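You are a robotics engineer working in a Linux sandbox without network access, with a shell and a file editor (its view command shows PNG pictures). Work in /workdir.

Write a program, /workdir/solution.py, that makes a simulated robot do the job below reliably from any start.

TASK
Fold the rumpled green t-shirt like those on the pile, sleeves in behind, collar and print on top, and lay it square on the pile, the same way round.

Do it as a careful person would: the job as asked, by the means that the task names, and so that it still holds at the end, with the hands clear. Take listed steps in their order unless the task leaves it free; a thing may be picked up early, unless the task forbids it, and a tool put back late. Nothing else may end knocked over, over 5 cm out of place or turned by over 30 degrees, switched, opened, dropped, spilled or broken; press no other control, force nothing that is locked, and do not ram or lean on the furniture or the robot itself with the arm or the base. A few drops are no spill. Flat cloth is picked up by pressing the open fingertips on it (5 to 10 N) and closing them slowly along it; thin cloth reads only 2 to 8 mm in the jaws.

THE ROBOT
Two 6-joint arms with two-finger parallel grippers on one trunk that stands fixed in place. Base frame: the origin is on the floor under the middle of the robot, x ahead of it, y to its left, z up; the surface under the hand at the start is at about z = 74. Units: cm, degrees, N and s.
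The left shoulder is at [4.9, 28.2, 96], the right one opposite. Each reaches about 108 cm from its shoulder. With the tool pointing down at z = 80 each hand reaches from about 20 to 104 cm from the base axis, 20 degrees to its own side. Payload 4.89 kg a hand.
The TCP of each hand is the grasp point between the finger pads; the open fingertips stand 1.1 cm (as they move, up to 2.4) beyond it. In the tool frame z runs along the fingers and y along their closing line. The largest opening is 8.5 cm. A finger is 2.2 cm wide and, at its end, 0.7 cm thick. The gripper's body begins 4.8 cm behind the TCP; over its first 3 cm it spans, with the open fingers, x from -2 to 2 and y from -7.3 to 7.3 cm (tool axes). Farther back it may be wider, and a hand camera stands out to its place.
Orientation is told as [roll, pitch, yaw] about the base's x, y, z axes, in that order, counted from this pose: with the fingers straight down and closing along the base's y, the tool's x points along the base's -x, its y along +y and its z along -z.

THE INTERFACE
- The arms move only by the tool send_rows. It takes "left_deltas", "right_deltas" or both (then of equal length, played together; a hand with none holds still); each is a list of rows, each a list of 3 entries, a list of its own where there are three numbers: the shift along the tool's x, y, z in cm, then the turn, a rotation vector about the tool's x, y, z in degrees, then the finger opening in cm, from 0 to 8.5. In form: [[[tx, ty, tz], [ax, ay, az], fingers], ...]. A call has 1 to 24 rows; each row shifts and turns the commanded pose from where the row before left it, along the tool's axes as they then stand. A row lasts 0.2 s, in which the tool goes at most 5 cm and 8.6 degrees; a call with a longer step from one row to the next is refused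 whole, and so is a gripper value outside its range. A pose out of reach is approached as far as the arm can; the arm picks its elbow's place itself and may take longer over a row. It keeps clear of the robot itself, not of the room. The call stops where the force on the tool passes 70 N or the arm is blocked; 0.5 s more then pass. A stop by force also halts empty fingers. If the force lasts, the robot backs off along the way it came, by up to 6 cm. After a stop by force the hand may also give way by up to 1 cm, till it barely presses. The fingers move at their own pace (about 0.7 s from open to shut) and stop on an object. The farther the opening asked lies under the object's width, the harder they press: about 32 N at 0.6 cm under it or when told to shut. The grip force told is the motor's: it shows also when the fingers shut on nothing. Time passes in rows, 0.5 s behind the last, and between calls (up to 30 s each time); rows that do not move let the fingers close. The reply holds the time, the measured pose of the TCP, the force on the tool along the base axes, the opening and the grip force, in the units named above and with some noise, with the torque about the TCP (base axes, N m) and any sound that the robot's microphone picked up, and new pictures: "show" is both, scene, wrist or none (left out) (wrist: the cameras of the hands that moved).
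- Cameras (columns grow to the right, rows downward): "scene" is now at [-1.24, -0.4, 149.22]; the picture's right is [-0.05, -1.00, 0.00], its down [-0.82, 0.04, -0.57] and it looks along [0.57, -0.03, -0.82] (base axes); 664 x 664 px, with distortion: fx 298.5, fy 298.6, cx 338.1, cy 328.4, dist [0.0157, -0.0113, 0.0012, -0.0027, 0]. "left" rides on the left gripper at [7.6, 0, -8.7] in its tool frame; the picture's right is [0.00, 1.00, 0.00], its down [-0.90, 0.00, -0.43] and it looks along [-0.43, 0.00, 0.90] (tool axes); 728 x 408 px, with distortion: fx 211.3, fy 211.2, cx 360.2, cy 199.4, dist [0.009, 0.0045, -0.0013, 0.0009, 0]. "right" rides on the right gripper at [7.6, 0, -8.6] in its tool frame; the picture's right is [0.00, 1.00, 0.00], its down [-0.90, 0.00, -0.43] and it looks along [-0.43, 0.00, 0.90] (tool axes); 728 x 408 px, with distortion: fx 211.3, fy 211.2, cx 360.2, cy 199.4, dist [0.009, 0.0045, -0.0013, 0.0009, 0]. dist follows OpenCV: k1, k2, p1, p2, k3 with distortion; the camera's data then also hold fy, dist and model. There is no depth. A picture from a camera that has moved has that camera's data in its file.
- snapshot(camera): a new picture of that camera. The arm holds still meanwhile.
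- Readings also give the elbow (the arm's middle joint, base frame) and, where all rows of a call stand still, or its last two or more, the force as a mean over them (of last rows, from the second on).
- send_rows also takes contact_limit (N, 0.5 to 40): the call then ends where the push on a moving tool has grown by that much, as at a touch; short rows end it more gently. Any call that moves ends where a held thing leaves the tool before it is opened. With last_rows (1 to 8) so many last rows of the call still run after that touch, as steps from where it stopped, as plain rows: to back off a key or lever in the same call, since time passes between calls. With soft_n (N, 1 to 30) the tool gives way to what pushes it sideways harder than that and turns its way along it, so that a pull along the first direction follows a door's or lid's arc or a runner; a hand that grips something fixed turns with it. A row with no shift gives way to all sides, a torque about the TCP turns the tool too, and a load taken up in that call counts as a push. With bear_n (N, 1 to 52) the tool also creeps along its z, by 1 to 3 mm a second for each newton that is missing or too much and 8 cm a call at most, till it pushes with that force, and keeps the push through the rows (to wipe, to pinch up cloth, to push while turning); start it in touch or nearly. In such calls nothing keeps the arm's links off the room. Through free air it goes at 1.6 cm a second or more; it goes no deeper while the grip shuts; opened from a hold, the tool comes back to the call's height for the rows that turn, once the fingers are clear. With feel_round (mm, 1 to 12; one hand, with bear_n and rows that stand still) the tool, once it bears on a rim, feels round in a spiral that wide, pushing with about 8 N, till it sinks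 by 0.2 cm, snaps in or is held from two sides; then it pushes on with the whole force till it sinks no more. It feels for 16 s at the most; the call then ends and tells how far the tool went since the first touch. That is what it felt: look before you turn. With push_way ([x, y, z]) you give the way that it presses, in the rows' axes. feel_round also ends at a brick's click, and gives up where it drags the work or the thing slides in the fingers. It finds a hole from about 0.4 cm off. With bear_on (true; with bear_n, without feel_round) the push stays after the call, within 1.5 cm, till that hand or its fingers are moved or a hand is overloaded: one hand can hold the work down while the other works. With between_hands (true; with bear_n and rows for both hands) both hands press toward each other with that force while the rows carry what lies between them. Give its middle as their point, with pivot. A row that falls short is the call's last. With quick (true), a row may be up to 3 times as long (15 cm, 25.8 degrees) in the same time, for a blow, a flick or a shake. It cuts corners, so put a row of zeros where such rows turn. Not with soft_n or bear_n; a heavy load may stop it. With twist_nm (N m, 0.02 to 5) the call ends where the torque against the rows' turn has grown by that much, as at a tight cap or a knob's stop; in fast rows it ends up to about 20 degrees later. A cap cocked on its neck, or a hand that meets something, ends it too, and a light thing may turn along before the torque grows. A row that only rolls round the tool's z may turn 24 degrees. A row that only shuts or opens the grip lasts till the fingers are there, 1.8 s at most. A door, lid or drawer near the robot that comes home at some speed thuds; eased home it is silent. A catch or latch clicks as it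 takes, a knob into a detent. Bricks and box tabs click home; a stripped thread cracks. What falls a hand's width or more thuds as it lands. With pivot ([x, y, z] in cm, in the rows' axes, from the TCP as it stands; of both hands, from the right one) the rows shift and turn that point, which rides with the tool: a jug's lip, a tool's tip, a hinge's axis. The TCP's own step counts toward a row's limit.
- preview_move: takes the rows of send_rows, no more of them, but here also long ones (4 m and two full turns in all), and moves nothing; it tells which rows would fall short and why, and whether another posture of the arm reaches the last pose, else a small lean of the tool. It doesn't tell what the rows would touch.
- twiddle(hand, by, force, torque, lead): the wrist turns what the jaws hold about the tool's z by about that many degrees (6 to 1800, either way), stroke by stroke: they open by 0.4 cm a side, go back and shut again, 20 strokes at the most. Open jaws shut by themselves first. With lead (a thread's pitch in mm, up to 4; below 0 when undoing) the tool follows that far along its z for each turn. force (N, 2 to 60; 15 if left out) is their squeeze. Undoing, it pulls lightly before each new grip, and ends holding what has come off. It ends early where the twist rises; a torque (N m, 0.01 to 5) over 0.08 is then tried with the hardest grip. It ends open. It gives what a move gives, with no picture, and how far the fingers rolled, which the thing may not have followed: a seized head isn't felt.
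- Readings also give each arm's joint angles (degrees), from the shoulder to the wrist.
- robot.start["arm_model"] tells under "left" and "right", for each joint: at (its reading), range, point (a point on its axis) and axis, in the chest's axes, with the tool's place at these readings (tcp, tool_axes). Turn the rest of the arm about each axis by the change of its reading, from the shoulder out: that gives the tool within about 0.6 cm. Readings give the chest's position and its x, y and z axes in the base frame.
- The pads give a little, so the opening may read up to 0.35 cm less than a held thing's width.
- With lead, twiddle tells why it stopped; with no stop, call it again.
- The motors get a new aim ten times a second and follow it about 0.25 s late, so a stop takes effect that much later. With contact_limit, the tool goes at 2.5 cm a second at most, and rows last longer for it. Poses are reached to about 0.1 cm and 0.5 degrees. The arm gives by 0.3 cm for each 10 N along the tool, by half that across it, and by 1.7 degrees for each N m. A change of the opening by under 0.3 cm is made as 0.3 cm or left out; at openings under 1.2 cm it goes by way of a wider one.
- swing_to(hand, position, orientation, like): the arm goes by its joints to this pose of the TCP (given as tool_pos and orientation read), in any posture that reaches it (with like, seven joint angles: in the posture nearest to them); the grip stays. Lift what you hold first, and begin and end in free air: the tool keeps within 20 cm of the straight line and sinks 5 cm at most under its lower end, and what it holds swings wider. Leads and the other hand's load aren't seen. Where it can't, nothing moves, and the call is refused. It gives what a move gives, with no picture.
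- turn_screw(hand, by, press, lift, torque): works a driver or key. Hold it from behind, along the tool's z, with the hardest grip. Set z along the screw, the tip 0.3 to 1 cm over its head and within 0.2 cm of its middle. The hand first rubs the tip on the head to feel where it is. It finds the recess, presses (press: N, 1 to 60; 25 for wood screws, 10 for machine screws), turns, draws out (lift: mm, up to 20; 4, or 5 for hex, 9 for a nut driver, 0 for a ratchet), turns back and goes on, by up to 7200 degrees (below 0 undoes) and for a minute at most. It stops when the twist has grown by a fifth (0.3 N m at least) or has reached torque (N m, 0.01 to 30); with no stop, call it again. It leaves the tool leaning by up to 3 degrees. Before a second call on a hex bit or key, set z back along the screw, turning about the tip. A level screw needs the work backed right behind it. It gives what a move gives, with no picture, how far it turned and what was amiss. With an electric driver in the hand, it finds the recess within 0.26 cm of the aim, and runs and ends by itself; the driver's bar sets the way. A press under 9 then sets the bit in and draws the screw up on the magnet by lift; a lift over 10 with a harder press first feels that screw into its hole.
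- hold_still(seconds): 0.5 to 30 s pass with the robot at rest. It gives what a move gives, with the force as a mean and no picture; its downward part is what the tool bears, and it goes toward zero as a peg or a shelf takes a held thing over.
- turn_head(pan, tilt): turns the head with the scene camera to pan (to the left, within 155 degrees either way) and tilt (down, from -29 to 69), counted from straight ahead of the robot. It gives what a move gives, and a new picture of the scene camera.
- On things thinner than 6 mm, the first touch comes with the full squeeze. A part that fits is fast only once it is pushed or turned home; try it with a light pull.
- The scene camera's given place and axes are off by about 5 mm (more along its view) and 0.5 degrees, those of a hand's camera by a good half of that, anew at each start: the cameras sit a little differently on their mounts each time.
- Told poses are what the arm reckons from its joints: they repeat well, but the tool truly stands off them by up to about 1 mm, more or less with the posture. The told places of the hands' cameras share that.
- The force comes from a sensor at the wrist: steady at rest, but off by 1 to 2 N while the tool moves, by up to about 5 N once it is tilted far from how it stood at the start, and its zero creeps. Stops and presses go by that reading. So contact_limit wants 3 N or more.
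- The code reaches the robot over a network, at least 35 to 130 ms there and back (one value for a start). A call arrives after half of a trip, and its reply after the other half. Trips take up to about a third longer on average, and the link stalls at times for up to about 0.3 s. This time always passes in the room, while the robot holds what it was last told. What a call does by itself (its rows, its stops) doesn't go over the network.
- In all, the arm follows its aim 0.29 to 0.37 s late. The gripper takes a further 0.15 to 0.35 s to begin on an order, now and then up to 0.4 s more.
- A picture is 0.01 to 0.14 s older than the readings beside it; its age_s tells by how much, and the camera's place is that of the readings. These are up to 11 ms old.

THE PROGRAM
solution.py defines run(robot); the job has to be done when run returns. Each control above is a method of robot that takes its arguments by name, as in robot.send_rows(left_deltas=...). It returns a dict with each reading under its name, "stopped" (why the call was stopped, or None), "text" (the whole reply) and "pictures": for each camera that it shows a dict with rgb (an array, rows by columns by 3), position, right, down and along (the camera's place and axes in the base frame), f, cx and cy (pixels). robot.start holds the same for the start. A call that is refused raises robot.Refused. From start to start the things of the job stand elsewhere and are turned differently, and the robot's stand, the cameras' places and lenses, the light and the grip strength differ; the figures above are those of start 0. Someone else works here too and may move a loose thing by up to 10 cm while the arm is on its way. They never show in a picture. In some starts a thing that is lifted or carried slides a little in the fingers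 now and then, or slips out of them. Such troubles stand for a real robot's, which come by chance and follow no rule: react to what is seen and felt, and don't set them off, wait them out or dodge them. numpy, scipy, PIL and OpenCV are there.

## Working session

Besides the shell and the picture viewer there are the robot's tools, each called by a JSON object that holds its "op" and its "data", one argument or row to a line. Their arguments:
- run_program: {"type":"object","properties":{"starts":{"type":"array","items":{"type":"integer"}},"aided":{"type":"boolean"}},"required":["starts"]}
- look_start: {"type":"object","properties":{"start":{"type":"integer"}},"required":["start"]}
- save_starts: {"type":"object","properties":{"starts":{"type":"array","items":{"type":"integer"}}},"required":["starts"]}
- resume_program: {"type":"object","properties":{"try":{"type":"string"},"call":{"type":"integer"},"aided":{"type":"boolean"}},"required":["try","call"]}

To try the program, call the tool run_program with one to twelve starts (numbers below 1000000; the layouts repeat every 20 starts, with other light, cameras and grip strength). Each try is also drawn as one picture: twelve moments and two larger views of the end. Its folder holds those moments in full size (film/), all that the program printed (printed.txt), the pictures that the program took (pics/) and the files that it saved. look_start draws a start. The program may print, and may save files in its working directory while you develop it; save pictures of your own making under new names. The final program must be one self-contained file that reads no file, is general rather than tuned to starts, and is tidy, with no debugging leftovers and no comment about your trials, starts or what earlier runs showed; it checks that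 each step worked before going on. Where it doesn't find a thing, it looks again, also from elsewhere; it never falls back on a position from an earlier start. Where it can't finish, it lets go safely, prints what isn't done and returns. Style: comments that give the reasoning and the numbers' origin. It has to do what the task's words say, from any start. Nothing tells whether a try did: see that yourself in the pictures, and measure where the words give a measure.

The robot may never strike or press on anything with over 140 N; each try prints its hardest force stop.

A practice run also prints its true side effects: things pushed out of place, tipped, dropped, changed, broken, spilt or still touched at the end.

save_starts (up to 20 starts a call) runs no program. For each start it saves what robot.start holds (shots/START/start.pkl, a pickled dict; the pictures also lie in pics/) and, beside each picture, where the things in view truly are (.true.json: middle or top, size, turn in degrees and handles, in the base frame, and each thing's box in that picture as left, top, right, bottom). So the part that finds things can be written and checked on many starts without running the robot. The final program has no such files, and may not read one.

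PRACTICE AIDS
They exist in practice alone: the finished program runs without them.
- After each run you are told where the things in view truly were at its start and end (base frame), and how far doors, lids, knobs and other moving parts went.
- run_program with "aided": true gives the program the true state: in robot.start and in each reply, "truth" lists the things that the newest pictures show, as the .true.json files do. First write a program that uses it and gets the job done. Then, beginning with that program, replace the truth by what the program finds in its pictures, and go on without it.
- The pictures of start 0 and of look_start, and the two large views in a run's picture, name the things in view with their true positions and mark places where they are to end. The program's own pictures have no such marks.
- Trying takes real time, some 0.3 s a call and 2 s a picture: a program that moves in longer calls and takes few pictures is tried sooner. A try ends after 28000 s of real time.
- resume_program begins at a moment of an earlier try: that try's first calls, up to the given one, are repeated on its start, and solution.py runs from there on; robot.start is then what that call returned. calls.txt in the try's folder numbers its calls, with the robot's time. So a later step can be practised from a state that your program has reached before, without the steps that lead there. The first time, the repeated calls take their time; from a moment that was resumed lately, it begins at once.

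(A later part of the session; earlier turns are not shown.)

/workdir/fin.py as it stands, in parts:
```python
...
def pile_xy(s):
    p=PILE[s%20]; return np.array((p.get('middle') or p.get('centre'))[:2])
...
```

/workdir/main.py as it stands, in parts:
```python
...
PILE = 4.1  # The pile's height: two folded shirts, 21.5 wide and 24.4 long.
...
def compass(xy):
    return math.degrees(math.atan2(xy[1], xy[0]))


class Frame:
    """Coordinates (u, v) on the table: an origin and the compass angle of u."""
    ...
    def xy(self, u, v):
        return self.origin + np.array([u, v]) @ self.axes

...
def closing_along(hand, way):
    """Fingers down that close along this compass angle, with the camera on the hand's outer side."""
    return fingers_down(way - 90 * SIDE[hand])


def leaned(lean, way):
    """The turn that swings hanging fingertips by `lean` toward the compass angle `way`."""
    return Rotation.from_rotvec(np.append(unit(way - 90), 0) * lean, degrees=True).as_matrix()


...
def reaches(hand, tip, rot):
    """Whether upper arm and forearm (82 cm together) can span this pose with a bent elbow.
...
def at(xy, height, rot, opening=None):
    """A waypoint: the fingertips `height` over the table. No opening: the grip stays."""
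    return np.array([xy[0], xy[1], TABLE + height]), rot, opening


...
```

```bash
cd /workdir && sed -n 330,640p main.py
```

```text
        turned = Frame((0, 0), (cv2.minAreaRect(self.outline.astype("f4"))[2] + 45) % 90 - 45)
        uv = turned.uv(self.outline)
        return Frame(turned.xy(*(uv.max(0) + uv.min(0)) / 2), turned.angle), np.ptp(uv, axis=0)

    def frame(self, upto):
        """The frame in the middle of the near edge, along the sides from there up to u = `upto`."""
        frame, us = Frame(self.middle, 0), np.arange(3.0, upto)
        for _ in range(4):
            u, v = frame.uv(self.points).T
            frame = Frame(frame.xy(np.percentile(u[abs(v) < abs(v).min() + 5], 0.3), 0), frame.angle)
            frame = frame.onto(us, self.edges(frame, us).mean(0))
        return frame


def patches(green):
    """The pieces of at least 100 cm2, a fifth of a folded shirt."""
    contours = cv2.findContours(green, cv2.RETR_EXTERNAL, cv2.CHAIN_APPROX_NONE)[0]
    return [Patch(contour, green) for contour in contours if cv2.contourArea(contour) > 100 * PX ** 2]


def table_edge(picture):
    """The x of the table's near edge: the sharpest step from its dark face up to its light top."""
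    light, seen = in_plan(picture, np.log(picture["rgb"].mean(2, dtype="f4") + 6), TABLE)
    profile = np.median(light[:35 * PX, seen[:35 * PX].all(0)], axis=1)
    return CORNER[0] + (np.argmax(profile[PX:] - profile[:-PX]) + PX / 2) / PX


def find_print(before, middle, after, height):
    """Take the print that the pictures `before` show on the pile, around `middle`, and seek it in
    those `after`, at this height and within 12 cm. Returns its new middle, or None."""
    def around(pictures, height, reach):
        plan = cv2.GaussianBlur(green_plan(pictures, height)[0].astype("f4"), (0, 0), 0.5 * PX)
        return cv2.getRectSubPix(plan, (2 * reach * PX,) * 2, tuple((middle - CORNER)[::-1] * PX))

    likeness = cv2.matchTemplate(around(after, height, 21), around(before, PILE, 9), cv2.TM_CCOEFF_NORMED)
    # A smooth print is 0.85 alike and more, a crumpled one about 0.5.
    if likeness.max() > 0.7:
        return middle + np.array(np.unravel_index(likeness.argmax(), likeness.shape)) / PX - 12


def shoulders_by_sleeves(shirt):
    """A spot (xy, outward) by the left and by the right shoulder seam, if both sleeves lie flat.

    The flat sleeve's outline, from 7 cm down the cuff over the tip to near the collar, is tried at
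    every place of the seen outline. A corner of the hem can look alike, so the two are chosen as a
    pair: from tip to tip over the collar it is 60 cm, give or take what a rumple hides or adds.
    """
    tips, offsets, fits = np.arange(0, shirt.around, 0.2), np.arange(-7.0, 20), []
    for side in SIDE.values():
        model = along(np.array([CUFF, TIP, SEAM, NECK]) * [1, side], math.dist(CUFF, TIP) + offsets) @ [1, 1j]
        seen = shirt.walk(tips[:, None] + side * offsets)
        a, b = model - model.mean(), seen - seen.mean(1, keepdims=True)
        turn = np.exp(1j * np.angle(b @ a.conj()))
        misfit = np.sqrt(np.mean(abs(b - turn[:, None] * a) ** 2, axis=1))
        fits.append((seen.mean(1) - turn * model.mean(), np.degrees(np.angle(turn)), misfit))
    apart = (tips - tips[:, None]) % shirt.around
    cost = fits[0][2][:, None] + fits[1][2] + 0.1 * np.maximum(abs(apart - 60) - 6, 0)
    best = np.unravel_index(cost.argmin(), cost.shape)
    frames = [Frame([origin[i].real, origin[i].imag], angle[i]) for i, (origin, angle, _) in zip(best, fits)]
    # Flat sleeves fit to about 0.25 cm each. So does any square corner, but only true sleeves
    # agree on where the neck is.
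    if cost[best] > 0.9 or math.dist(*(frame.xy(NECK[0], 0) for frame in frames)) > 7:
        return None
    # 2 cm outside the seam the grips carry the body's sides, and the sleeves stand out beyond them.
    slope = compass((TIP[1] - SEAM[1], SEAM[0] - TIP[0]))
    u, v = along([SEAM, TIP], 1.9) - 1.2 * unit(slope)
    return [(frame.xy(u, side * v), frame.angle + side * slope) for side, frame in zip(SIDE.values(), frames)]


def shoulders_by_collar(shirt):
    """Such spots, found from the collar where the sleeves are rumpled or folded in.

    On the outline the collar is two sharp points, 9 to 15 cm apart, with a sag of about 1 cm
    between them and shoulders that fall away outward. The weakest of these marks decides.
    """
    def over(a, point, b):
        a, point, b = map(shirt.walk, (a, point, b))
        return ((point - a) * (b - a).conj()).imag / np.maximum(abs(b - a), 0.1)

    middle, half = (grid.ravel() for grid in np.meshgrid(np.arange(0, shirt.around, 0.2), np.arange(4.4, 7.5, 0.2)))
    left, right = middle - half, middle + half
    sag, span = -over(left, middle, right), abs(shirt.walk(left - 7) - shirt.walk(right + 7))
    marks = np.min([over(left - 2, left, left + 2), over(right - 2, right, right + 2), 0.7 * sag, 0.7 * (3.2 - sag),
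                    0.4 * (-over(left, left - 7, right) - 0.5), 0.4 * (-over(left, right + 7, right) - 0.5),
                    0.4 * (span - 2 * half - 8)], axis=0)
    if marks.max() < 0.3:
        return None
    spots, runs = [], np.arange(7, 17.1, 0.2)
    for side, collar in zip(SIDE.values(), (left[marks.argmax()], right[marks.argmax()])):
        # It is 11 cm from the collar's point to the seam. Where the outline bends before 17, the
        # sleeve is folded in: the grip then stays 6 cm short of that, so that the sleeve can fall free.
        straight = runs - abs(shirt.walk(collar - side * runs) - shirt.walk(collar)) < 1.5
        before, here, after = shirt.walk(collar - side * (runs[straight].max(initial=7) - 6) + np.array([-3, 0, 3]))
        outward = np.degrees(np.angle(after - before)) + 90
        spots.append(((here.real, here.imag) - 1.2 * unit(outward), outward))
    return spots


def shape_of(shirt):
    """Which of the planned shapes the shirt has, if any, and its frame.

    The bars of 2.5 to 3 cm are what the finished packet may be off by, and the error of an edge.
    """
    frame, us = shirt.frame(25), np.arange(2.0, 42)
    body = us < 25  # Below the sleeves.
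    u, v = frame.uv(shirt.points).T
    right, left = shirt.edges(frame, us)
    if abs(frame.angle) > 20 or abs(u.max() - COLLAR[0]) > 2.5:
        return None, None
    if shirt.face_up:
        frame = shirt.frame(42)
        if np.all(abs(left - right - 20) < 3.5) and abs(frame.uv(shirt.print)[:, 1].mean()) < 3:
            return "strip", frame
    elif np.all(abs(left - right - 2 * HEM[1])[body] < 3):
        # Both sleeves have to stand out, and neither shoulder may be turned in.
        if min(v.max(), -v.min()) > HEM[1] + 2.5 and min(left[-1], -right[-1]) > SEAM[1] - 1:
            return "flat", frame
    elif np.all(abs(left - right - HEM[1] - HINGE)[body] < 3):
        # The right side is still unfolded, so the shirt's middle is found from there.
        frame = frame.onto(us[body], right[body] + HEM[1])
        right, left = shirt.edges(frame, us)
        if np.all(abs(left - HINGE) < 2.5) and right.min() < -HEM[1] - 2.5:
            return "half", frame
    return None, None


# ---------------------------------------------------------------- the job

class Job:
    # Places for the left and the right hand to look from, which together cover the table.
    LOOKOUTS = ((54, 14), (54, -18)), ((44, 42), (44, -40)), ((64, 25), (64, -30))
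    TURNS = 24  # The job takes 4 steps; the rest is for opening out a heap.

    def __init__(self, robot):
        self.arms = Arms(robot)
        self.lookout = self.LOOKOUTS[0]
        self.pictures = self.green = self.edge = self.pile = self.shirt = None
        self.bare_pile = None  # The last look at the pile and its middle, while the shirt may be on it.

    # ------------------------------------------------------------ looking

    def survey(self):
        """Find the pile and the shirt beside it. Where one isn't seen, look from elsewhere."""
        for lookout in (self.lookout, *self.LOOKOUTS):
            # From 41 cm up, with the cameras standing out sideways, the wide side of their
            # pictures takes in the shirt's whole length.
            self.pictures = self.arms.move({hand: [at((min(max(x, 42), 64), y), 41, closing_along(hand, 0), 8.5)]
                                            for hand, (x, y) in zip(SIDE, lookout)}, step=4.9, show="both")
            self.edge = self.edge or table_edge(self.pictures["scene"])
            # The pile's outline is mostly that of its upper shirt, 1 cm below its top.
            piles = [patch for patch in patches(green_plan(self.pictures, PILE - 1)[0])
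                     if patch.shows_print and all(abs(patch.box()[1] - 23) < 6)]
            if piles and not self.bare_pile:
                self.pile = min(piles, key=lambda patch: math.dist(patch.middle, (self.pile or patch).middle))
            if self.pile:
                self.green = green_plan(self.pictures, 0.4)[0]
                loose = [patch for patch in patches(self.green * (self.off_pile(GRID) > 2.5)) if abs(patch.middle[1]) < 58]
                self.shirt = max(loose, key=lambda patch: len(patch.points), default=None)
                if self.shirt or self.bare_pile:
                    return True
        return False

    def off_pile(self, xy):
        """How far these points lie outside the pile's rectangle."""
        pile, size = self.pile.box()
        return (abs(pile.uv(xy)) - size / 2).max(-1)

    def look_next_at(self, middle):
        self.lookout = np.add(middle, (0, 13)), np.add(middle, (0, -13))

    def look_next_at_pile(self):
        """The right camera straight over the pile, and the left one over the strip's place beside it."""
        self.lookout = self.pile.middle + (0, 34), self.pile.middle + (0, 4)

    def check_unmoved(self, pictures, spots):
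        """Compare what the hovering hands see around their spots with the last look from above."""
        green, seen = green_plan(pictures, 0.4)
        disc = cv2.getStructuringElement(cv2.MORPH_ELLIPSE, (4 * PX + 1,) * 2)  # 2 cm of play.
        changed = (green > cv2.dilate(self.green, disc)) | (green < cv2.erode(self.green, disc))
        seen &= np.any([np.linalg.norm(GRID - xy, axis=2) < 13 for xy in spots], axis=0)
        seen &= np.linalg.norm(GRID - self.pile.middle, axis=2) > 21  # The tall pile seems to shift.
        if np.sum(changed & seen) / PX ** 2 > 25:  # An edge of 25 cm that is 1 cm beyond the play.
            raise Trouble("the shirt has been moved")

    def lies_neatly(self):
        """Whether the shirt keeps to the pile's edges, and shows a smooth print where the pile had
        its own. The bars allow 1 cm for the cameras, as the shirt's height is known only roughly."""
        top = min(patches(green_plan(self.pictures, PILE + 1)[0]),
                  key=lambda patch: math.dist(patch.middle, self.pile.middle), default=None)
        middle = find_print(*self.bare_pile, self.pictures, PILE + 2.8)
        return (top and self.off_pile(top.outline).max() < 3.5
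                and middle is not None and math.dist(middle, self.pile.middle) < 3.5)

    # ------------------------------------------------------------ handling

    def pinch(self, spots, opening=3.6, floor=0, exact=True):
        """Pinch the cloth at spots (hand -> xy, rot). At an edge, 1.2 cm inside it, the usual
        opening puts one fingertip on the table and one 3 cm in, so that all layers are taken."""
        arms = self.arms
        for hand in SIDE.keys() - spots.keys():
            arms.move({hand: [at((40, 42 * SIDE[hand]), 35, closing_along(hand, 0))]})
        hover = {hand: [at(xy, floor + height, rot, opening) for height in (14, 7)] for hand, (xy, rot) in spots.items()}
        pictures = arms.move(hover, step=4.9, show="wrist" if exact else "none")
        if exact:
            self.check_unmoved(pictures, [xy for xy, _ in spots.values()])
        arms.move({hand: [at(xy, floor + 1, rot)] for hand, (xy, rot) in spots.items()}, step=2)
        arms.close_on_cloth(spots, opening)

    def put_down(self):
        """Lay whatever the hands hold on the table, clear of the pile, and let go of it."""
        arms = self.arms
        shut = [hand for hand in SIDE if arms.opening[hand] == 0]
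        if not shut:
            return
        try:
            _, y, z = np.min([arms.tip(hand) for hand in shut], axis=0) - [0, 0, TABLE]
            aside = max(self.pile.middle[1] + 35 - y, 0) if z > 3 else 0
            up = max(30 - z, 0) if aside else 0
            arms.shift(shut, (0, 0, up), (0, aside, up), (0, aside, min(3 - z, 0)))
            arms.release(shut)
        except Trouble:
            arms.stay(shut, [8.5])

    # ------------------------------------------------------------ opening the shirt out

    def shoulders(self):
        """Spots on the shoulders (hand -> xy, outward) by which the shirt comes to lie back up."""
        spots = shoulders_by_sleeves(self.shirt) or shoulders_by_collar(self.shirt)
        if not spots:
            return None
        # With the print up, each hand takes the other's shoulder, which turns the shirt over.
        left, right = spots[::-1] if self.shirt.face_up else spots
        across = left[0] - right[0]
        # The hands need 20 cm between them, and can hardly cross.
        if np.linalg.norm(across) > 20 and across[1] > -10 and all(self.can_pinch(np.array([left[0], right[0]]))):
            return {"left": left, "right": right}

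    def corners(self, side):
        """Spots on the far and the near corner of one side, or on one of them if they are close.

        What trails last when cloth is drawn out is a true corner of it. Taking the sides in turn
        therefore soon brings two such corners into the hands, and the shirt falls open.
        """
        points = self.shirt.points[self.can_pinch(self.shirt.points)]
        if not len(points):
            raise Trouble("the shirt lies where it cannot be pinched")
        spots = []
        for way in (50, 150):
            corner = points[np.argmax(points @ unit(side * way))]
            outward = compass(corner - self.shirt.middle)
            spots.append((corner - 1.5 * unit(outward), outward))
        if math.dist(spots[0][0], spots[1][0]) < 20:
            return {"left" if spots[1][0][1] > 0 else "right": spots[1]}
        return dict(zip(SIDE, sorted(spots, key=lambda spot: -spot[0] @ unit(90 - 20 * side))))

    def can_pinch(self, xy):
        """On the table, short of the boxes at its back, and with room for a hand beside the pile."""
        return (xy[:, 0] > self.edge + 2.5) & (xy[:, 0] < self.edge + 57) & (xy[:, 1] > self.pile.middle[1] + 15)

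    def open_out(self, spots, exact):
        """Draw the shirt out by these spots: its shoulders (exact) or just some corners."""
        across = spots["left"][0] - spots["right"][0] if len(spots) == 2 else np.zeros(2)
        heading = (compass(across) + 90) % 360 - 180 if len(spots) == 2 else 0
        grips, half = {}, np.linalg.norm(across) / 2
        for hand, (xy, outward) in spots.items():
            # Jaws close the same either way round. The way nearer to the pair's heading doesn't
            # twist the cloth as the pair is turned; the wrists' range sets the bounds.
            way = heading + (outward - heading + 90) % 180 - 90
            grips[hand] = xy, closing_along(hand, SIDE[hand] * np.clip(SIDE[hand] * way, -80, 120))
        self.pinch(grips, exact=exact)
        if exact:
            # The grips are 32 cm apart on the flat shirt; 2 cm more draw the shoulders taut.
            # The hem is to lie 4.5 cm from the table's edge, but not where the arms are cramped.
            self.draw_out(list(spots), heading, min(half + 2, 17), max(self.edge + 4.5, 30) + 41)
        else:
            self.draw_out(list(spots), heading, half, self.edge + 53)

    def draw_out(self, hands, heading, half, end):
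        """Let the shirt hang over the table's edge, and draw it along the table up to x = `end`.

        The hands go `half` to either side of a line that leaves room for the roll beside the pile.
        They lean back, so that the cloth runs straight out of the jaws, and outward to lift the
        sleeves clear; a step back before the last pull lets the sleeves fall flat.
        """
        arms, y = self.arms, max(self.pile.middle[1] + 45, 4)
        out = np.clip(2.2 * (half - 10), 0, 15)  # Each degree brings a wrist 0.45 cm inward.

        def pose(x, height, back=0, toe=0, out=0):
            return {hand: at((x, y + SIDE[hand] * half), height, leaned(back, 180) @ leaned(out, SIDE[hand] * 90)
                             @ closing_along(hand, SIDE[hand] * toe)) for hand in hands}

        self.bare_pile, start = None, max(self.edge - 7.5, 20)
        self.look_next_at((end - 17, y))
        # Half of the turn is made on the way, so that the hands keep their distance.
        midway = Frame((np.mean([arms.tip(hand)[:2] for hand in hands], axis=0) + (start + 16, y)) / 2, heading / 2)
        arms.move(together({hand: (arms.tip(hand) + (0, 0, 8), arms.rot(hand), None) for hand in hands},
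                           {hand: at(midway.xy(0, SIDE[hand] * max(0.9 * half, 10)), 22, closing_along(hand, heading / 2)) for hand in hands},
                           pose(start + 16, 30), pose(start, 47, 15)))
        arms.move(together(pose(start + 7, 40, 15), pose(end - 11, 10, 20, 10, out), pose(end - 2, 7, 25, 18, out),
                           pose(end - 3.5, 3.5, 25, 20, out), pose(end - 4, 1.3, 25, 20, out), pose(end, 1.2, 25, 20)), step=4)
        arms.release(hands)

    # ------------------------------------------------------------ folding

    def turn_over(self, frame, folds, lean, bulge, end_height):
        """Carry the pinched edge over to the right. folds: hand -> the v of the hinge, the v where
        the cloth comes out of the jaws, and how much further than its length the flap is drawn.

        Straight up to over the hinge and straight down again keeps the cloth just slack, so the
        rest is not dragged along; a little of the arc (bulge) takes up most of that slack. The
        fingers lean as they come down, so that the pinched edge is laid out and not tucked under.
```

```bash
cd /workdir && sed -n 640,1000p main.py; diff main.py main_v4.py; cat dev.py; cat mk.sh
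```

```text
        fingers lean as they come down, so that the pinched edge is laid out and not tucked under.
        """
        arms, ways = self.arms, {}
        for hand, (hinge, free, further) in folds.items():
            (u, v), length, ways[hand] = frame.uv(arms.tip(hand)), free - hinge, []
            for t in np.linspace(0, 1, 13)[1:]:
                across = length * ((1 - bulge) * (1 - 2 * t) + bulge * math.cos(math.pi * t))
                up = length * ((1 - bulge) * (1 - abs(1 - 2 * t)) + bulge * math.sin(math.pi * t))
                across += (v - free) * max(0, 1 - 3 * t) - further * max(0, 2 * t - 1)
                rot = leaned(lean * np.clip(2 * t - 0.6, 0, 1), frame.angle + 90) @ arms.rot(hand)
                ways[hand].append(at(frame.xy(u, hinge + across), up + 0.3 + end_height * t, rot))
        arms.move(ways)
        arms.release(folds)

    def fold_left(self, frame):
        """Fold the left side in: one hand takes the sleeve's tip, the other the side by the hem."""
        points = frame.uv(self.shirt.points)
        tip = points[np.argmax(points @ unit(82))]
        edges = {"left": (tip[0] - 0.6, tip[1] - 0.3), "right": (3, self.shirt.edges(frame, [3])[1, 0])}
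        self.pinch({hand: (frame.xy(u, v - 1.2), fingers_down(frame.angle)) for hand, (u, v) in edges.items()})
        self.look_next_at(frame.xy(24, -3))
        # About 3 cm of the sleeve are in the jaws, which then read 0.36. A thicker reading means
        # that they hold more of it, and a tip that lies above u = 37.7 has slack behind it. The
        # factors are fitted to measured folds.
        slack = np.clip(0.22 * (tip[0] - 37.7) - 4.5 * (self.arms.width("left") - 0.36), -1, 1)
        # The short flap by the hem is too stiff for a tight fold, so its hinge is further out.
        self.turn_over(frame, {"left": (HINGE, edges["left"][1] - 3 + slack, 1.1),
                               "right": (HINGE + 0.7, edges["right"][1] - 1.9, 0.5)}, 40, 0.15, 1.5)

    def roll(self, frame):
        """Turn the body over onto its right sleeve, which brings the print up."""
        us = np.arange(2.0, 42)
        edge = np.poly1d(fit_line(us, self.shirt.edges(frame, us)[1]))
        self.pinch({hand: (frame.xy(u, edge(u) - 1.2), fingers_down(frame.angle)) for hand, u in (("left", 39), ("right", 4))})
        self.look_next_at_pile()
        # By the hem only 7 cm of cloth stay on the table. They slide along, so that hand goes further.
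        self.turn_over(frame, {"left": (-HINGE - 0.3, edge(39) - 3, 0),
                               "right": (-HINGE - 0.6, edge(4) - 3, 2.2)}, 20, 0.1, 2)

    def stack(self, frame):
        """Pinch the strip across its middle, so that it hangs in half, and lay that on the pile."""
        arms, (pile, _) = self.arms, self.pile.box()
        u, v = frame.uv(self.shirt.points).T
        u = np.median(u[abs(v) < 2]) + 0.3
        right, left = np.median(self.shirt.edges(frame, [u - 2, u, u + 2]), axis=1)
        strip = Frame(frame.xy(u, (left + right) / 2), frame.angle)
        # 5 cm from the sides the grips hold the flaps' inner parts, which would else swing out.
        half = max((left - right) / 2 - 5, 4)

        def pose(frame, u, height, forward=0):
            return {hand: at(frame.xy(u, side * half), height, leaned(forward, frame.angle)
                             @ leaned(aside[hand], frame.angle - 90) @ closing_along(hand, frame.angle))
                    for hand, side in SIDE.items()}

        def left_reaches(forward):
            return reaches("left", *pose(pile, 16, PILE + 19, forward)["left"][:2])

        # The wrists, 26.6 cm behind the fingertips, have to stay 17.5 cm apart, so the left hand
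        # leans. It leans more, sideways and forward, where the pile's far end is out of its reach.
        aside = {"left": max(12, math.degrees(math.asin((17.5 - 2 * half) / 26.6))), "right": 0}
        while aside["left"] < 24 and not left_reaches(40):
            aside["left"] += 2
        forward = next(filter(left_reaches, (20, 30)), 40)

        self.look_next_at_pile()
        self.pinch({hand: (tip[:2], rot) for hand, (tip, rot, _) in pose(strip, 0, 0).items()}, opening=6)
        arms.move(together(pose(strip, 0, 8), pose(strip, 0, 29)), step=3)
        arms.check_grip(SIDE)
        self.bare_pile = self.pictures, self.pile.middle
        # The packet settles 0.7 cm to the right of the hands' middle.
        pile = Frame(pile.xy(0, 0.7), pile.angle)
        pictures = arms.move(together(pose(pile, 13.5, PILE + 25, forward)), step=3, show="scene")
        arms.check_grip(SIDE)
        # The pile may have been moved meanwhile. The same camera for both looks cancels its error.
        middle = find_print({"scene": self.pictures["scene"]}, self.pile.middle, {"scene": pictures["scene"]}, PILE)
        if middle is not None and math.dist(middle, self.pile.middle) > 1:
            shift = middle - self.pile.middle
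            self.pile.outline, self.pile.middle = self.pile.outline + shift, middle
            pile = Frame(pile.origin + shift, pile.angle)
            self.look_next_at_pile()
            arms.move(together(pose(pile, 13.5, PILE + 25, forward)), step=3)
        # The hanging ends touch down at the pile's far edge; from there the fold comes toward the
        # robot on a path that keeps the 22 cm of cloth a little slack, so that they stay put.
        arms.move(together(pose(pile, 16, PILE + 22, forward), pose(pile, 16, PILE + 18.5, forward),
                           pose(pile, 8, PILE + 18, forward), pose(pile, 0, PILE + 14.5, forward / 2),
                           pose(pile, -6.5, PILE + 8, 5), pose(pile, -9.7, PILE + 1.8)), step=2.5)
        # Leaving toward the robot tips the pinched ridge over, so that it lies down as the fold.
        # The wrists stay behind meanwhile, clear of the right arm's shoulder.
        arms.stay(SIDE, [3])
        arms.move(together(pose(pile, -12.6, PILE + 2.8, -7), pose(pile, -13.1, PILE + 6, -12)), step=2)
        arms.shake(SIDE)
        arms.shift(SIDE, (6, 0, 8))

    def take_back(self):
        """Lift a badly laid shirt off the pile, to begin anew."""
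        self.pinch({"right": (self.pile.middle, closing_along("right", 0))}, floor=PILE + 1, exact=False)
        self.arms.shift(["right"], (0, 0, 28))
        self.draw_out(["right"], 0, 0, self.edge + 53)

    # ------------------------------------------------------------ the whole

    def step(self, side, stuck):
        """Do what the last look calls for. A step that keeps failing needs the shirt laid anew."""
        if not self.shirt:
            return self.take_back()
        shape, frame = shape_of(self.shirt)
        if shape and not stuck:
            return {"flat": self.fold_left, "half": self.roll, "strip": self.stack}[shape](frame)
        shoulders = None if stuck else self.shoulders()
        self.open_out(shoulders or self.corners(side), exact=bool(shoulders))

    def do(self):
        """Look and act till the shirt lies neatly on the pile. Returns what isn't done, if anything."""
        self.arms.robot.turn_head(pan=0, tilt=55)
        troubles = 0
        for turn in range(self.TURNS + 1):
            try:
                if not self.survey():
                    return "the shirt or the pile is not to be seen"
                if not self.shirt and self.lies_neatly():
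                    return None
                if turn == self.TURNS:
                    break  # The look has left the hands open and high above the table.
                self.step(side=(-1) ** turn, stuck=troubles >= 2)
                troubles = 0
            except Trouble as why:
                print(f"Looking again: {why}.")
                troubles += 1
                self.put_down()
        return "the shirt could not be folded and laid on the pile"


def run(robot):
    undone = Job(robot).do()
    print(f"Not done: {undone}." if undone else "The shirt lies folded on the pile.")
695c695
<             return reaches("left", *pose(pile, 16, PILE + 19, forward)["left"][:2])
---
>             return reaches("left", *pose(pile, 13.5, PILE + 20.5, forward)["left"][:2])
723,725c723,725
<         arms.move(together(pose(pile, 16, PILE + 22, forward), pose(pile, 16, PILE + 18.5, forward),
<                            pose(pile, 8, PILE + 18, forward), pose(pile, 0, PILE + 14.5, forward / 2),
<                            pose(pile, -6.5, PILE + 8, 5), pose(pile, -9.7, PILE + 1.8)), step=2.5)
---
>         arms.move(together(pose(pile, 13.5, PILE + 20.5, forward), pose(pile, 7.5, PILE + 19.5, forward),
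>                            pose(pile, 0, PILE + 14.5, forward / 2), pose(pile, -6, PILE + 7, 5),
>                            pose(pile, -9.7, PILE + 1.8)), step=2.5)


# ---- development harness
import time as _t
_IDS={0: 56.35, 1: 50.59, 2: 67.77, 3: 58.87, 4: 55.5, 5: 54.82, 6: 60.36, 7: 65.46, 8: 59.37, 9: 55.72, 10: 65.35, 11: 52.73, 12: 70.62, 13: 57.47, 14: 65.18, 15: 66.61, 16: 66.57, 17: 52.75, 18: 54.16, 19: 58.88}
_S=dict(step=None,moves=0,var={},calls=0)
def _log(a,what,hands=False):
    r=a.read; s=f"[c{_S['calls']} {r['time_s']:.0f}s/{_t.time()-_T0:.0f}] {what}"
    if hands: s+=' F'+str([r[h+'_contact_force'][1] for h in SIDE])
    if hands: s+=''.join(f" {h[0]} {np.round(a.tip(h)-[0,0,74],1).tolist()} w{r[h+'_width']}/{r[h+'_grip_force']}" for h in SIDE)
    _LOG.append(s); open('log.txt','w').write('\n'.join(_LOG)+'\n')
def _wrap(cls,name,pre=None,post=None):
    f=getattr(cls,name)
    def g(self,*a,**k):
        if pre: pre(self,*a,**k)
        try: out=f(self,*a,**k)
        except Trouble as e:
            if name in('move',): _log(self,f'TROUBLE {e} :: '+' / '.join(l for l in self.read["text"].split('\n') if 'short' in l or 'stopped' in l)[:400],True)
            raise
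        if post: post(self,out,*a,**k)
        return out
    setattr(cls,name,g)
def _enter(name):
    def pre(self,*a,**k):
        _S['step']=name; _S['moves']=None; _log(self.arms,name.upper()+(f" frame {a[0].origin.round(1)} {a[0].angle:.1f} edges {self.shirt.edges(a[0],np.arange(2,45,7)).round(1).tolist()}" if a and isinstance(a[0],Frame) else ''))
        if name=='stack': p,sz=self.pile.box(); _log(self.arms,f'pile {p.origin.round(1)} {p.angle:.1f} {sz.round(1)} print {a[0].uv(self.shirt.print).mean(0).round(1)}')
    return pre
for _n in('open_out','fold_left','roll','stack','take_back','put_down'): _wrap(Job,_n,_enter(_n))
_wrap(Job,'shoulders',post=lambda s,o:_log(s.arms,f'shoulders {bool(o)} face_up {s.shirt.face_up} area {len(s.shirt.points)/25:.0f}'))
def _gripped(s,o,*a,**k): _S['moves']=0; _log(s,'pinched',True)
_wrap(Arms,'close_on_cloth',post=_gripped)
def _rel(s,*a):
    _log(s,'release',True)
    if _S['step']=='fold_left' and _S['var'].get('snap'): s.robot.snapshot(camera='scene'); s.robot.snapshot(camera='left'); _S['calls']+=2
_wrap(Arms,'release',pre=_rel)
_neat=Job.lies_neatly
Job.lies_neatly=lambda s:False if _S['var'].pop('back',0) else _neat(s)
def _truth(s,o):
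    for t in s.arms.read.get('truth') or []:
        if t['name']=='green t-shirt': _log(s.arms,f"T top {t['top_z']} own {t['own_corners']} neck {t['neck']} size {t.get('size')}")
_wrap(Job,'survey',post=_truth); _wrap(Arms,'move')
_ps=find_print
def find_print(*a):
    r=_ps(*a); _LOG.append(f'print shift {r if r is None else (r-a[1]).round(1)}'); return r
_send=Arms.send
def _send2(self,rows,**o):
    _S['calls']+=1; f=_S['var'].get('slip')
    if _S['moves'] is not None:
        _S['moves']+=1
        if f and f[0]==_S['step'] and f[1]==_S['moves']:
            _S['var'].pop('slip'); _log(self,f'INJECT {f}')
            n=max(1,int(len(next(iter(rows.values())))*f[3])); _send(self,{h:r[:n] for h,r in rows.items()})
            hs=[h for h in SIDE if h[0] in f[2]]; _send(self,{h:[[[0,0,0],[0,0,0],3.]] for h in hs}); self.shake(hs); _send(self,{h:[[[0,0,0],[0,0,0],0.]] for h in hs})
            return False
    ok=_send(self,rows,**o)
    if not ok: _log(self,'stop '+self.read['stopped'][:70],True)
    return ok
Arms.send=_send2
_move=Arms.move
def _move2(self,ways,step=4.5,show='none'):
    if not(_S['var'].get('film') and _S['step']=='stack' and _S['moves'] is not None and self.opening['left']==0): return _move(self,ways,step,show)
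    for i in range(len(ways['left'])): p=_move(self,{h:w[i:i+1] for h,w in ways.items()},step,'both')
    return p
Arms.move=_move2
def _inspect(self):
    pile=self.pile.box()[0]; a=self.arms; rot=leaned(60,-90)@fingers_down(0); xy=pile.xy(4.6,31)
    a.move({'left':[at(xy,25,fingers_down(0),0),at(xy,15,rot),at(xy,5,rot)]},show='wrist')
    a.move({'left':[at(xy,15,rot),at(xy,25,fingers_down(0))]})
def run(robot):
    global _T0,_LOG
    _T0=_t.time(); _LOG=[]
    i=min(_IDS,key=lambda i:abs(_IDS[i]-robot.start['left_tool_pos'][0]))
    if robot.start['time_s']>0: i='r'
    _S['var']=dict(VARIANTS.get(i,VARIANTS.get('all',{}))); _S['calls']=1; _LOG.append(f"{_S['var']}"); globals().get('K',{}).update(_S['var'].get('K',{}))
    job=Job(robot); Job.TURNS=_S['var'].get('turns',12)
    try:
        if i=='r': job.survey(); job.look_next_at_pile()
        undone=job.do(); _log(job.arms,f'END {undone}'); print(undone or 'done')
        if not undone: _inspect(job)
    except Exception:
        import traceback; _log(job.arms,traceback.format_exc()[-900:]); print(_LOG[-1][-200:])
#!/bin/bash
(cat main.py; echo "VARIANTS=$1"; cat dev.py) > solution.py
python -c "import ast;ast.parse(open('/workdir/solution.py').read())" && echo built
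```

```bash
cd /workdir && cat meas.py; cat fin2.py; cat t2.py | head -120; ls; ls runs 2>/dev/null | head -50
```

```text
import sys,glob,re
from wm import *
from fin import pile_xy
exec(open('main.py').read())
from multiprocessing import Pool
def collar(p,f):
    u,v=f.uv(p.outline).T; vs=np.arange(-12,12.01,.2); top=np.array([u[abs(v-x)<.25].max() if (abs(v-x)<.25).any() else -99 for x in vs])
    best=max(((top[i]+top[j]-top[i+8:j-8].mean()*1.2,i,j) for i in range(len(vs)) for j in range(i+42,min(i+68,len(vs)))))
    return (vs[best[1]]+vs[best[2]])/2
def near(P,z,xy): return min(patches(green_plan(P,z)[0]),key=lambda p:math.dist(p.middle,xy))
def one(d):
    s=int(d.split('start')[1]); c=pile_xy(s); ls=looks(d)
    if len(ls)<5: return f'{s} short'
    try:
        fl=near(L(ls[-4]),.4,(55,8)); f=fl.frame(25); tips=f.uv(fl.points)[:,1]; 
        h=near(L(ls[-3]),.4,(55,8)); _,f=shape_of(h); hl=h.edges(f,[4,24,41])[1]; hc=collar(h,f)
        st=near(L(ls[-2]),.8,(55,-14)); f=st.frame(42); sc=collar(st,f); r,l=st.edges(f,[3,24,42]); ps=f.uv(st.print)[:,1].mean()
        P=L(ls[-1]); t=near({'right':P['right']},PILE+1.6,c); g=Frame(c,1.); us=np.arange(-10.,8.1,1); R,Lf=t.edges(g,us); uv=g.uv(t.outline); pc=collar(t,g)
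        pts=g.uv(t.points); q=np.percentile(pts[:,1],[2,98]); q=q.mean()+(q-q.mean())/.96
        import os
        w=re.findall(r'pinch.*? l \[.*?\] w([0-9.]+)/([0-9.]+)',open(d+'/log.txt').read())[-3] if os.path.exists(d+'/log.txt') else ('-','-')
        fill=len(t.points)/25/np.prod(t.box()[1])
        return (f"{s:3d} tip {tips.max():.1f} {tips.min():.1f} w{w[0]:4s}/{w[1][:2]} h {hl[0]:4.1f} {hl[1]:4.1f} {hl[2]-hc:4.1f} |strip W {l[0]-r[0]:.1f} {l[1]-r[1]:.1f} L{l[2]-sc:4.1f} R{sc-r[2]:4.1f}"
          f" |pk u {uv[:,0].min():.1f} {uv[:,0].max():.1f} v {uv[:,1].min():.1f} {uv[:,1].max():.1f} W {np.median(Lf-R):.1f}/{np.ptp(uv[:,1]):.1f} out L{np.nanmax(Lf)-np.nanmedian(Lf):.1f} R{np.nanmedian(R)-np.nanmin(R):.1f} col {pc-(uv[:,1].min()+uv[:,1].max())/2:4.1f} fill {fill:.2f}")
    except Exception as e: return f'{s} {e!r}'
if __name__=='__main__':
    ds=sorted(sum((glob.glob(f'runs/{r}_*') for r in sys.argv[1:]),[]))
    with Pool(2) as p: print('\n'.join(p.map(one,ds)))
from fin import *
# usage: fin2.py run starts idx -> strip, plan of the end from the right wrist, and the side view
run=sys.argv[1]; starts=eval(sys.argv[2]+','); i=int(sys.argv[3]); sc=7; rows=[[],[],[]]
for s in starts:
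    c=pile_xy(s); ls=looks(rd(run,s)); xr=(c[0]-19,c[0]+19); yr=(c[1]-18,c[1]+18)
    im=gam(ortho(loadpic(ls[i]+'_right.png'),z=79.2,xr=xr,yr=yr,s=sc,grid=False),.55)[:37*sc,:35*sc]
    for q in np.array([[12.2,10.75],[12.2,-10.75],[-12.2,-10.75],[-12.2,10.75]])@np.array([[1,.0175],[-.0175,1]]): cv2.circle(im,(int((18-q[1])*sc),int((19-q[0])*sc)),2,(0,0,255),-1)
    cv2.putText(im,f'{s}',(4,14),0,.5,(0,0,255),1); rows[1].append(im)
    p=loadpic(ls[i-1]+'_left.png'); x0=max(c[0]-22.4+4.5,30)-5
    rows[0].append(gam(ortho(p,z=75,xr=(x0,x0+57),yr=(-34,1),s=sc*1.0,grid=False),.55)[:57*sc,:35*sc])
    f=ls[i][:-3]+f'{int(ls[i][-3:])+1:03d}_left.png'
    try:
        p=loadpic(f); X,Z=np.meshgrid(c[0]-17.5+np.arange(35*sc)/sc,86-np.arange(14*sc)/sc)
        u,v=project(p,np.dstack([X,X*0+c[1]+8,Z])); im=gam(cv2.remap(np.ascontiguousarray(p['rgb'][:,:,::-1]),u.astype('f4'),v.astype('f4'),cv2.INTER_CUBIC),.55)
        for z in(78.1,82): cv2.line(im,(0,int((86-z)*sc)),(12,int((86-z)*sc)),(0,0,255),1)
    except Exception: im=np.zeros((14*sc,35*sc,3),'u1')
    rows[2].append(im)
cv2.imwrite('/workdir/v/a.png',np.vstack([np.hstack(r) for r in rows]))
from fake import *
import wm
exec(open('main.py').read()); VARIANTS={}; exec(open('dev.py').read())
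Job.check_unmoved=lambda *a:None
s=int(sys.argv[1]); d=wm.rd('011',s); ls=[wm.L(n) for n in wm.looks(d)]
f=Fake(s%20,ls+ls[-1:] if len(sys.argv)<3 else [ls[i] for i in eval(sys.argv[2])])
run(f); print(open('log.txt').read())
cls.py
cls2.py
col.py
col2.py
col3.py
col4.py
col5.py
dev.py
e.py
ext.py
fake.py
fin.py
fin2.py
h0.py
hold.py
kin.py
lib0.py
log.txt
m.txt
m2.py
m3.npy
m3.py
m4.py
main.py
main_tug.py
main_v1.py
main_v2.py
main_v3.py
main_v4.py
meas.py
mk.sh
mont.py
neat.py
pics
runs
sheet.py
shots
solution.py
sq.py
start0
t.py
t2.out
t2.py
tools.py
v
vis0.py
wm.py
x.py
002_start2
003_start2
003_start3
003_start7
004_start13
004_start16
004_start18
004_start2
004_start3
004_start7
005_start3
006_start3
007_start3
008_start3
009_start0
009_start10
009_start11
009_start13
009_start14
009_start17
009_start2
009_start3
009_start5
009_start6
009_start7
009_start8
010_start0
010_start10
010_start11
010_start13
010_start14
010_start17
010_start2
010_start3
010_start5
010_start6
010_start7
010_start8
011_start21
011_start24
011_start29
011_start32
011_start35
011_start36
011_start38
011_start39
011_start40
011_start42
011_start45
011_start51
```

```bash
cd /workdir && cat > x.py <<'E'
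from fin import pile_xy
exec(open('main.py').read())
for s in range(20):
    c=pile_xy(s); pile=Frame(c,1.); pile=Frame(pile.xy(0,.7),1.); half=5.3; out=[]
    for far,h in((13.5,25),(13.5,20.5),(14.5,22),(16,22),(16,18.5)):
        best=None
        for aside in range(16,26,2):
            for fw in(20,30,40):
                tip,rot,_=at(pile.xy(far,half),PILE+h,leaned(fw,1)@leaned(aside,-89)@closing_along('left',1))
                if reaches('left',tip,rot) and not best: best=(aside,fw)
        if not best:
            way=compass(tip[:2]-[6,42]); best=next((f'+{l}' for l in range(55) if reaches('left',tip,leaned(l,way)@rot)),None)
        out.append(best)
    print(s,np.round(c,1),out)
E
python x.py; cat runs/022_start131/log.txt | cut -c1-260 | head -40
```

```text
0 [ 43.4 -37.8] [(16, 20), (16, 20), (16, 20), (16, 20), (16, 20)]
1 [ 48.4 -37.8] [(16, 20), (16, 20), (16, 20), (16, 20), (16, 20)]
2 [ 48.4 -42.8] [(16, 30), (16, 20), (16, 30), (16, 30), (16, 20)]
3 [ 48.4 -42.8] [(16, 30), (16, 20), (16, 30), (16, 30), (16, 20)]
4 [ 48.4 -37.8] [(16, 20), (16, 20), (16, 20), (16, 20), (16, 20)]
5 [ 43.4 -47.8] [(16, 30), (16, 30), (16, 30), (16, 40), (16, 30)]
6 [ 53.4 -47.8] ['+2', (22, 40), '+1', '+4', '+2']
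7 [ 48.4 -37.8] [(16, 20), (16, 20), (16, 20), (16, 20), (16, 20)]
8 [ 53.4 -47.8] ['+2', (22, 40), '+1', '+4', '+2']
9 [ 48.4 -37.8] [(16, 20), (16, 20), (16, 20), (16, 20), (16, 20)]
10 [ 43.4 -47.8] [(16, 30), (16, 30), (16, 30), (16, 40), (16, 30)]
11 [ 58.4 -47.8] ['+13', '+9', '+14', '+21', '+18']
12 [ 48.4 -42.8] [(16, 30), (16, 20), (16, 30), (16, 30), (16, 20)]
13 [ 43.4 -37.8] [(16, 20), (16, 20), (16, 20), (16, 20), (16, 20)]
14 [ 43.4 -42.8] [(16, 20), (16, 20), (16, 20), (16, 20), (16, 20)]
15 [ 48.4 -37.8] [(16, 20), (16, 20), (16, 20), (16, 20), (16, 20)]
16 [ 48.4 -37.8] [(16, 20), (16, 20), (16, 20), (16, 20), (16, 20)]
17 [ 53.4 -42.8] [(16, 40), (16, 30), (16, 40), (16, 40), (16, 40)]
18 [ 48.4 -42.8] [(16, 30), (16, 20), (16, 30), (16, 30), (16, 20)]
19 [ 53.4 -42.8] [(16, 40), (16, 30), (16, 40), (16, 40), (16, 40)]
{}
[c2 4s/10] T top 80.2 own [[59.2, -15.4, 74.2], [42.2, -1.5, 74.3], [72.9, 21.5, 74.2], [68.5, -26.2, 74.1]] neck [86.0, -4.4, 74.2] size None
[c2 4s/10] shoulders True face_up False area 1240
[c2 4s/10] OPEN_OUT
[c5 19s/151] pinched F[0.4, -0.1] l [78.3, 12.3, 0.3] w0.4/7.1 r [76.2, -19.0, 0.2] w0.36/29.5
[c7 29s/262] release F[0.2, 0.5] l [81.2, 20.9, 1.3] w0.36/5.6 r [81.1, -13.0, 1.1] w0.32/29.5
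[c12 38s/290] T top 76.7 own [[40.0, -14.1, 74.7], [39.7, 21.2, 75.2], [80.3, 24.8, 74.1], [78.6, -15.4, 74.1]] neck [86.9, 4.1, 74.2] size None
[c12 38s/290] FOLD_LEFT frame [40.   3.7] 0.3 edges [[-17.9, -17.7, -17.8, -17.8, -21.9, -21.7, -14.7], [17.7, 17.9, 17.8, 17.8, 21.9, 22.3, 14.5]]
[c15 56s/439] pinched F[-2.3, -1.3] l [77.2, 24.5, 0.5] w0.68/12.3 r [43.0, 20.2, 0.2] w0.32/6.2
[c16 59s/484] release F[0.5, 0.9] l [77.3, 4.1, 1.4] w0.44/30.2 r [43.1, 8.0, 1.5] w0.28/5.4
[c21 68s/522] T top 76.8 own [[39.6, -12.7, 74.6], [41.1, 6.3, 75.5], [80.1, 7.3, 76.0], [78.6, -15.4, 74.2]] neck [87.3, 4.6, 74.2] size None
[c21 68s/522] ROLL frame [39.9  4.3] -0.0 edges [[-17.3, -17.1, -17.3, -17.3, -21.7, -22.3, -15.5], [9.9, 9.9, 9.9, 9.7, 9.5, 9.3, 9.3]]
[c24 84s/646] pinched F[-1.6, -1.5] l [79.0, 12.2, 0.4] w0.44/29.5 r [43.9, 13.2, 0.4] w0.52/4.9
[c25 87s/688] release F[-0.1, 1.1] l [78.9, -21.7, 1.8] w0.44/30.0 r [43.9, -25.3, 1.8] w0.48/3.6
[c30 97s/725] T top 77.3 own [[39.5, -13.6, 74.2], [40.2, -21.7, 74.1], [78.2, -11.5, 75.1], [78.1, -15.6, 74.1]] neck [86.9, -15.2, 74.2] size None
[c30 97s/725] STACK frame [ 39.7 -16.8] 3.6 edges [[-10.5, -10.4, -10.2, -9.8, -9.7, -9.5, -9.5], [10.2, 10.3, 10.3, 10.0, 9.6, 9.3, 8.9]]
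[c30 97s/725] pile [ 58.4 -48.3] 0.0 [23.2 20.6] print [30.6  0.1]
[c33 112s/904] pinched F[0.5, 0.1] l [63.1, -10.6, 0.8] w0.72/12.0 r [63.8, -20.2, 0.4] w0.68/12.2
print shift [0.2 0. ]
[c35 119s/1004] TROUBLE the left hand cannot reach [ 74. -43. 100.] ::  F[-0.6, -0.1] l [71.9, -42.6, 29.2] w0.64/8.8 r [72.0, -52.5, 29.0] w0.64/11.8
[c35 119s/1004] PUT_DOWN
[c36 123s/1055] TROUBLE stopped in row 16 (left hand): the arm was blocked (forearm on something outside); the commanded pose is now the measured one :: stopped in row 16 (left hand): the arm was blocked (forearm on something outside); the commanded pose is no
[c38 129s/1104] T top 81.3 own [[67.7, -6.8, 74.2], [69.9, -13.4, 74.6], [71.1, -8.6, 74.1], [68.5, -8.1, 74.2]] neck [74.8, -9.5, 74.2] size None
[c38 129s/1104] shoulders False face_up True area 322
[c38 129s/1104] OPEN_OUT
[c42 146s/1200] pinched F[0.0, 0.1] l [39.9, 42.0, 35.3] w8.52/0.2 r [64.9, -2.7, 0.9] w0.68/12.4
[c44 157s/1271] release F[0.1, 0.6] l [39.9, 42.0, 35.3] w8.52/0.0 r [88.6, 4.3, 1.2] w0.44/30.1
[c49 167s/1306] T top 79.3 own [[81.4, 2.1, 76.1], [69.0, -4.1, 74.2], [52.6, 3.8, 74.7], [65.1, 19.9, 75.5]] neck [55.9, 7.6, 76.3] size None
[c49 167s/1306] shoulders False face_up False area 612
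[c49 167s/1306] OPEN_OUT
[c52 178s/1353] pinched F[-0.1, -0.4] l [54.8, 1.7, 0.4] w0.4/29.8 r [87.7, 1.1, 0.6] w0.44/29.9
[c54 188s/1427] release F[-0.2, 0.2] l [88.6, 20.3, 1.3] w0.36/30.1 r [88.6, -12.3, 1.2] w0.4/29.8
[c59 197s/1455] T top 78.8 own [[89.4, -7.1, 77.0], [72.6, -5.7, 74.7], [88.7, 24.7, 75.6], [54.3, -10.2, 75.0]] neck [66.3, 15.8, 74.2] size None
[c59 197s/1455] shoulders True face_up True area 1119
[c59 197s/1455] OPEN_OUT
[c62 213s/1513] pinched F[-2.1, -0.3] l [80.0, 21.1, 0.2] w0.28/8.7 r [58.4, -0.5, 0.2] w0.36/10.7
[c64 223s/1575] release F[-3.3, 3.7] l [81.0, 20.9, 1.0] w0.24/8.7 r [81.0, -13.2, 0.9] w0.36/10.7
[c69 231s/1598] T top 76.7 own [[41.4, -15.2, 74.2], [39.9, 18.4, 74.2], [75.5, 24.2, 74.1], [78.5, -22.9, 75.0]] neck [86.8, 3.5, 74.2] size None
[c69 231s/1598] FOLD_LEFT frame [40.7  1.7] 1.0 edges [[-17.2, -17.5, -17.6, -17.6, -22.7, -26.0, -11.3], [17.6, 17.5, 17.6, 17.6, 21.9, 21.6, 14.7]]
[c72 246s/1672] pinched F[-0.5, -1.6] l [75.1, 23.8, 0.4] w0.48/9.3 r [43.4, 18.0, 0.2] w0.28/8.9
```

```bash
cd /workdir && python meas.py 022 2>&1 | cut -c1-200; ls runs | grep ^022 | tr '\n' ' '; python fin2.py 022 100,112,115,120,118,107 4
```

```text
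112 tip 22.7 -22.3 w0.21/26 h  8.4  9.7  9.7 |strip W 19.6 19.4 L 9.8 R10.2 |pk u -12.3 12.5 v -12.3 10.8 W 21.8/23.1 out L0.2 R1.1 col -0.6 fill 0.89
113 tip 25.0 -23.3 w0.33/38 h  8.3  9.2  8.4 |strip W 19.0 19.0 L 9.5 R10.5 |pk u -13.7 11.3 v -11.9 10.7 W 20.8/22.7 out L0.9 R1.0 col  0.3 fill 0.88
114 tip 24.6 -22.8 w0.38/12 h  9.5 10.2  8.9 |strip W 20.0 20.2 L10.3 R 9.5 |pk u -13.1 11.7 v -10.5 11.7 W 21.2/22.2 out L0.9 R0.2 col  0.2 fill 0.91
115 tip 22.8 -23.2 w0.28/23 h  8.3  9.5 10.0 |strip W 18.8 20.0 L 9.3 R10.5 |pk u -12.7 12.7 v -12.7 11.0 W 21.4/23.7 out L0.5 R1.7 col  0.6 fill 0.88
116 tip 24.8 -23.3 w0.39/25 h  9.5  9.4  9.5 |strip W 20.0 19.4 L 9.2 R10.2 |pk u -12.1 12.9 v -11.8 9.8 W 20.4/21.5 out L0.3 R0.8 col  0.3 fill 0.91
117 tip 23.0 -23.3 w0.61/11 h  8.7  8.7  8.5 |strip W 19.5 18.6 L 8.6 R 9.6 |pk u -12.3 12.7 v -10.7 10.2 W 20.0/20.9 out L0.2 R0.7 col -0.1 fill 0.92
118 tip 23.4 -25.2 w0.48/25 h  9.9  9.9  8.6 |strip W 20.0 19.6 L10.4 R 8.8 |pk u -12.7 12.3 v -10.9 9.6 W 20.0/20.5 out L0.1 R0.3 col -0.7 fill 0.93
119 tip 21.5 -23.5 w0.4 /19 h  8.3  8.1  7.6 |strip W 19.2 17.8 L 9.9 R 7.5 |pk u -13.0 12.5 v -10.2 10.9 W 20.2/21.1 out L0.7 R0.2 col -1.2 fill 0.91
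120 tip 23.6 -23.2 w0.35/37 h  9.1  9.7  9.5 |strip W 20.0 19.4 L 9.0 R10.4 |pk u -11.9 13.1 v -11.3 10.8 W 20.2/22.1 out L0.5 R1.3 col  0.1 fill 0.88
123 tip 24.0 -23.8 w0.36/23 h  8.9  9.2  9.8 |strip W 19.2 18.8 L 8.4 R10.2 |pk u -12.3 13.1 v -11.8 10.6 W 21.0/22.3 out L0.2 R1.2 col  1.2 fill 0.90
126 tip 22.3 -25.5 w0.48/41 h  8.9  9.6  9.1 |strip W 19.6 19.4 L 9.2 R 9.6 |pk u -12.5 12.7 v -11.8 10.7 W 21.0/22.4 out L0.8 R0.6 col  0.0 fill 0.89
131 AttributeError("'NoneType' object has no attribute 'uv'")
022_start112 022_start113 022_start114 022_start115 022_start116 022_start117 022_start118 022_start119 022_start120 022_start123 022_start126 022_start131 Traceback (most recent call last):
  File "/workdir/fin2.py", line 5, in <module>
    c=pile_xy(s); ls=looks(rd(run,s)); xr=(c[0]-19,c[0]+19); yr=(c[1]-18,c[1]+18)
                           ~~^^^^^^^
  File "/workdir/wm.py", line 13, in rd
    def rd(run,s): return glob.glob(f'/workdir/runs/{run}_start{s}')[0]
                          ~~~~~~~~~~~~~~~~~~~~~~~~~~~~~~~~~~~~~~~~~~^^^
IndexError: list index out of range
```

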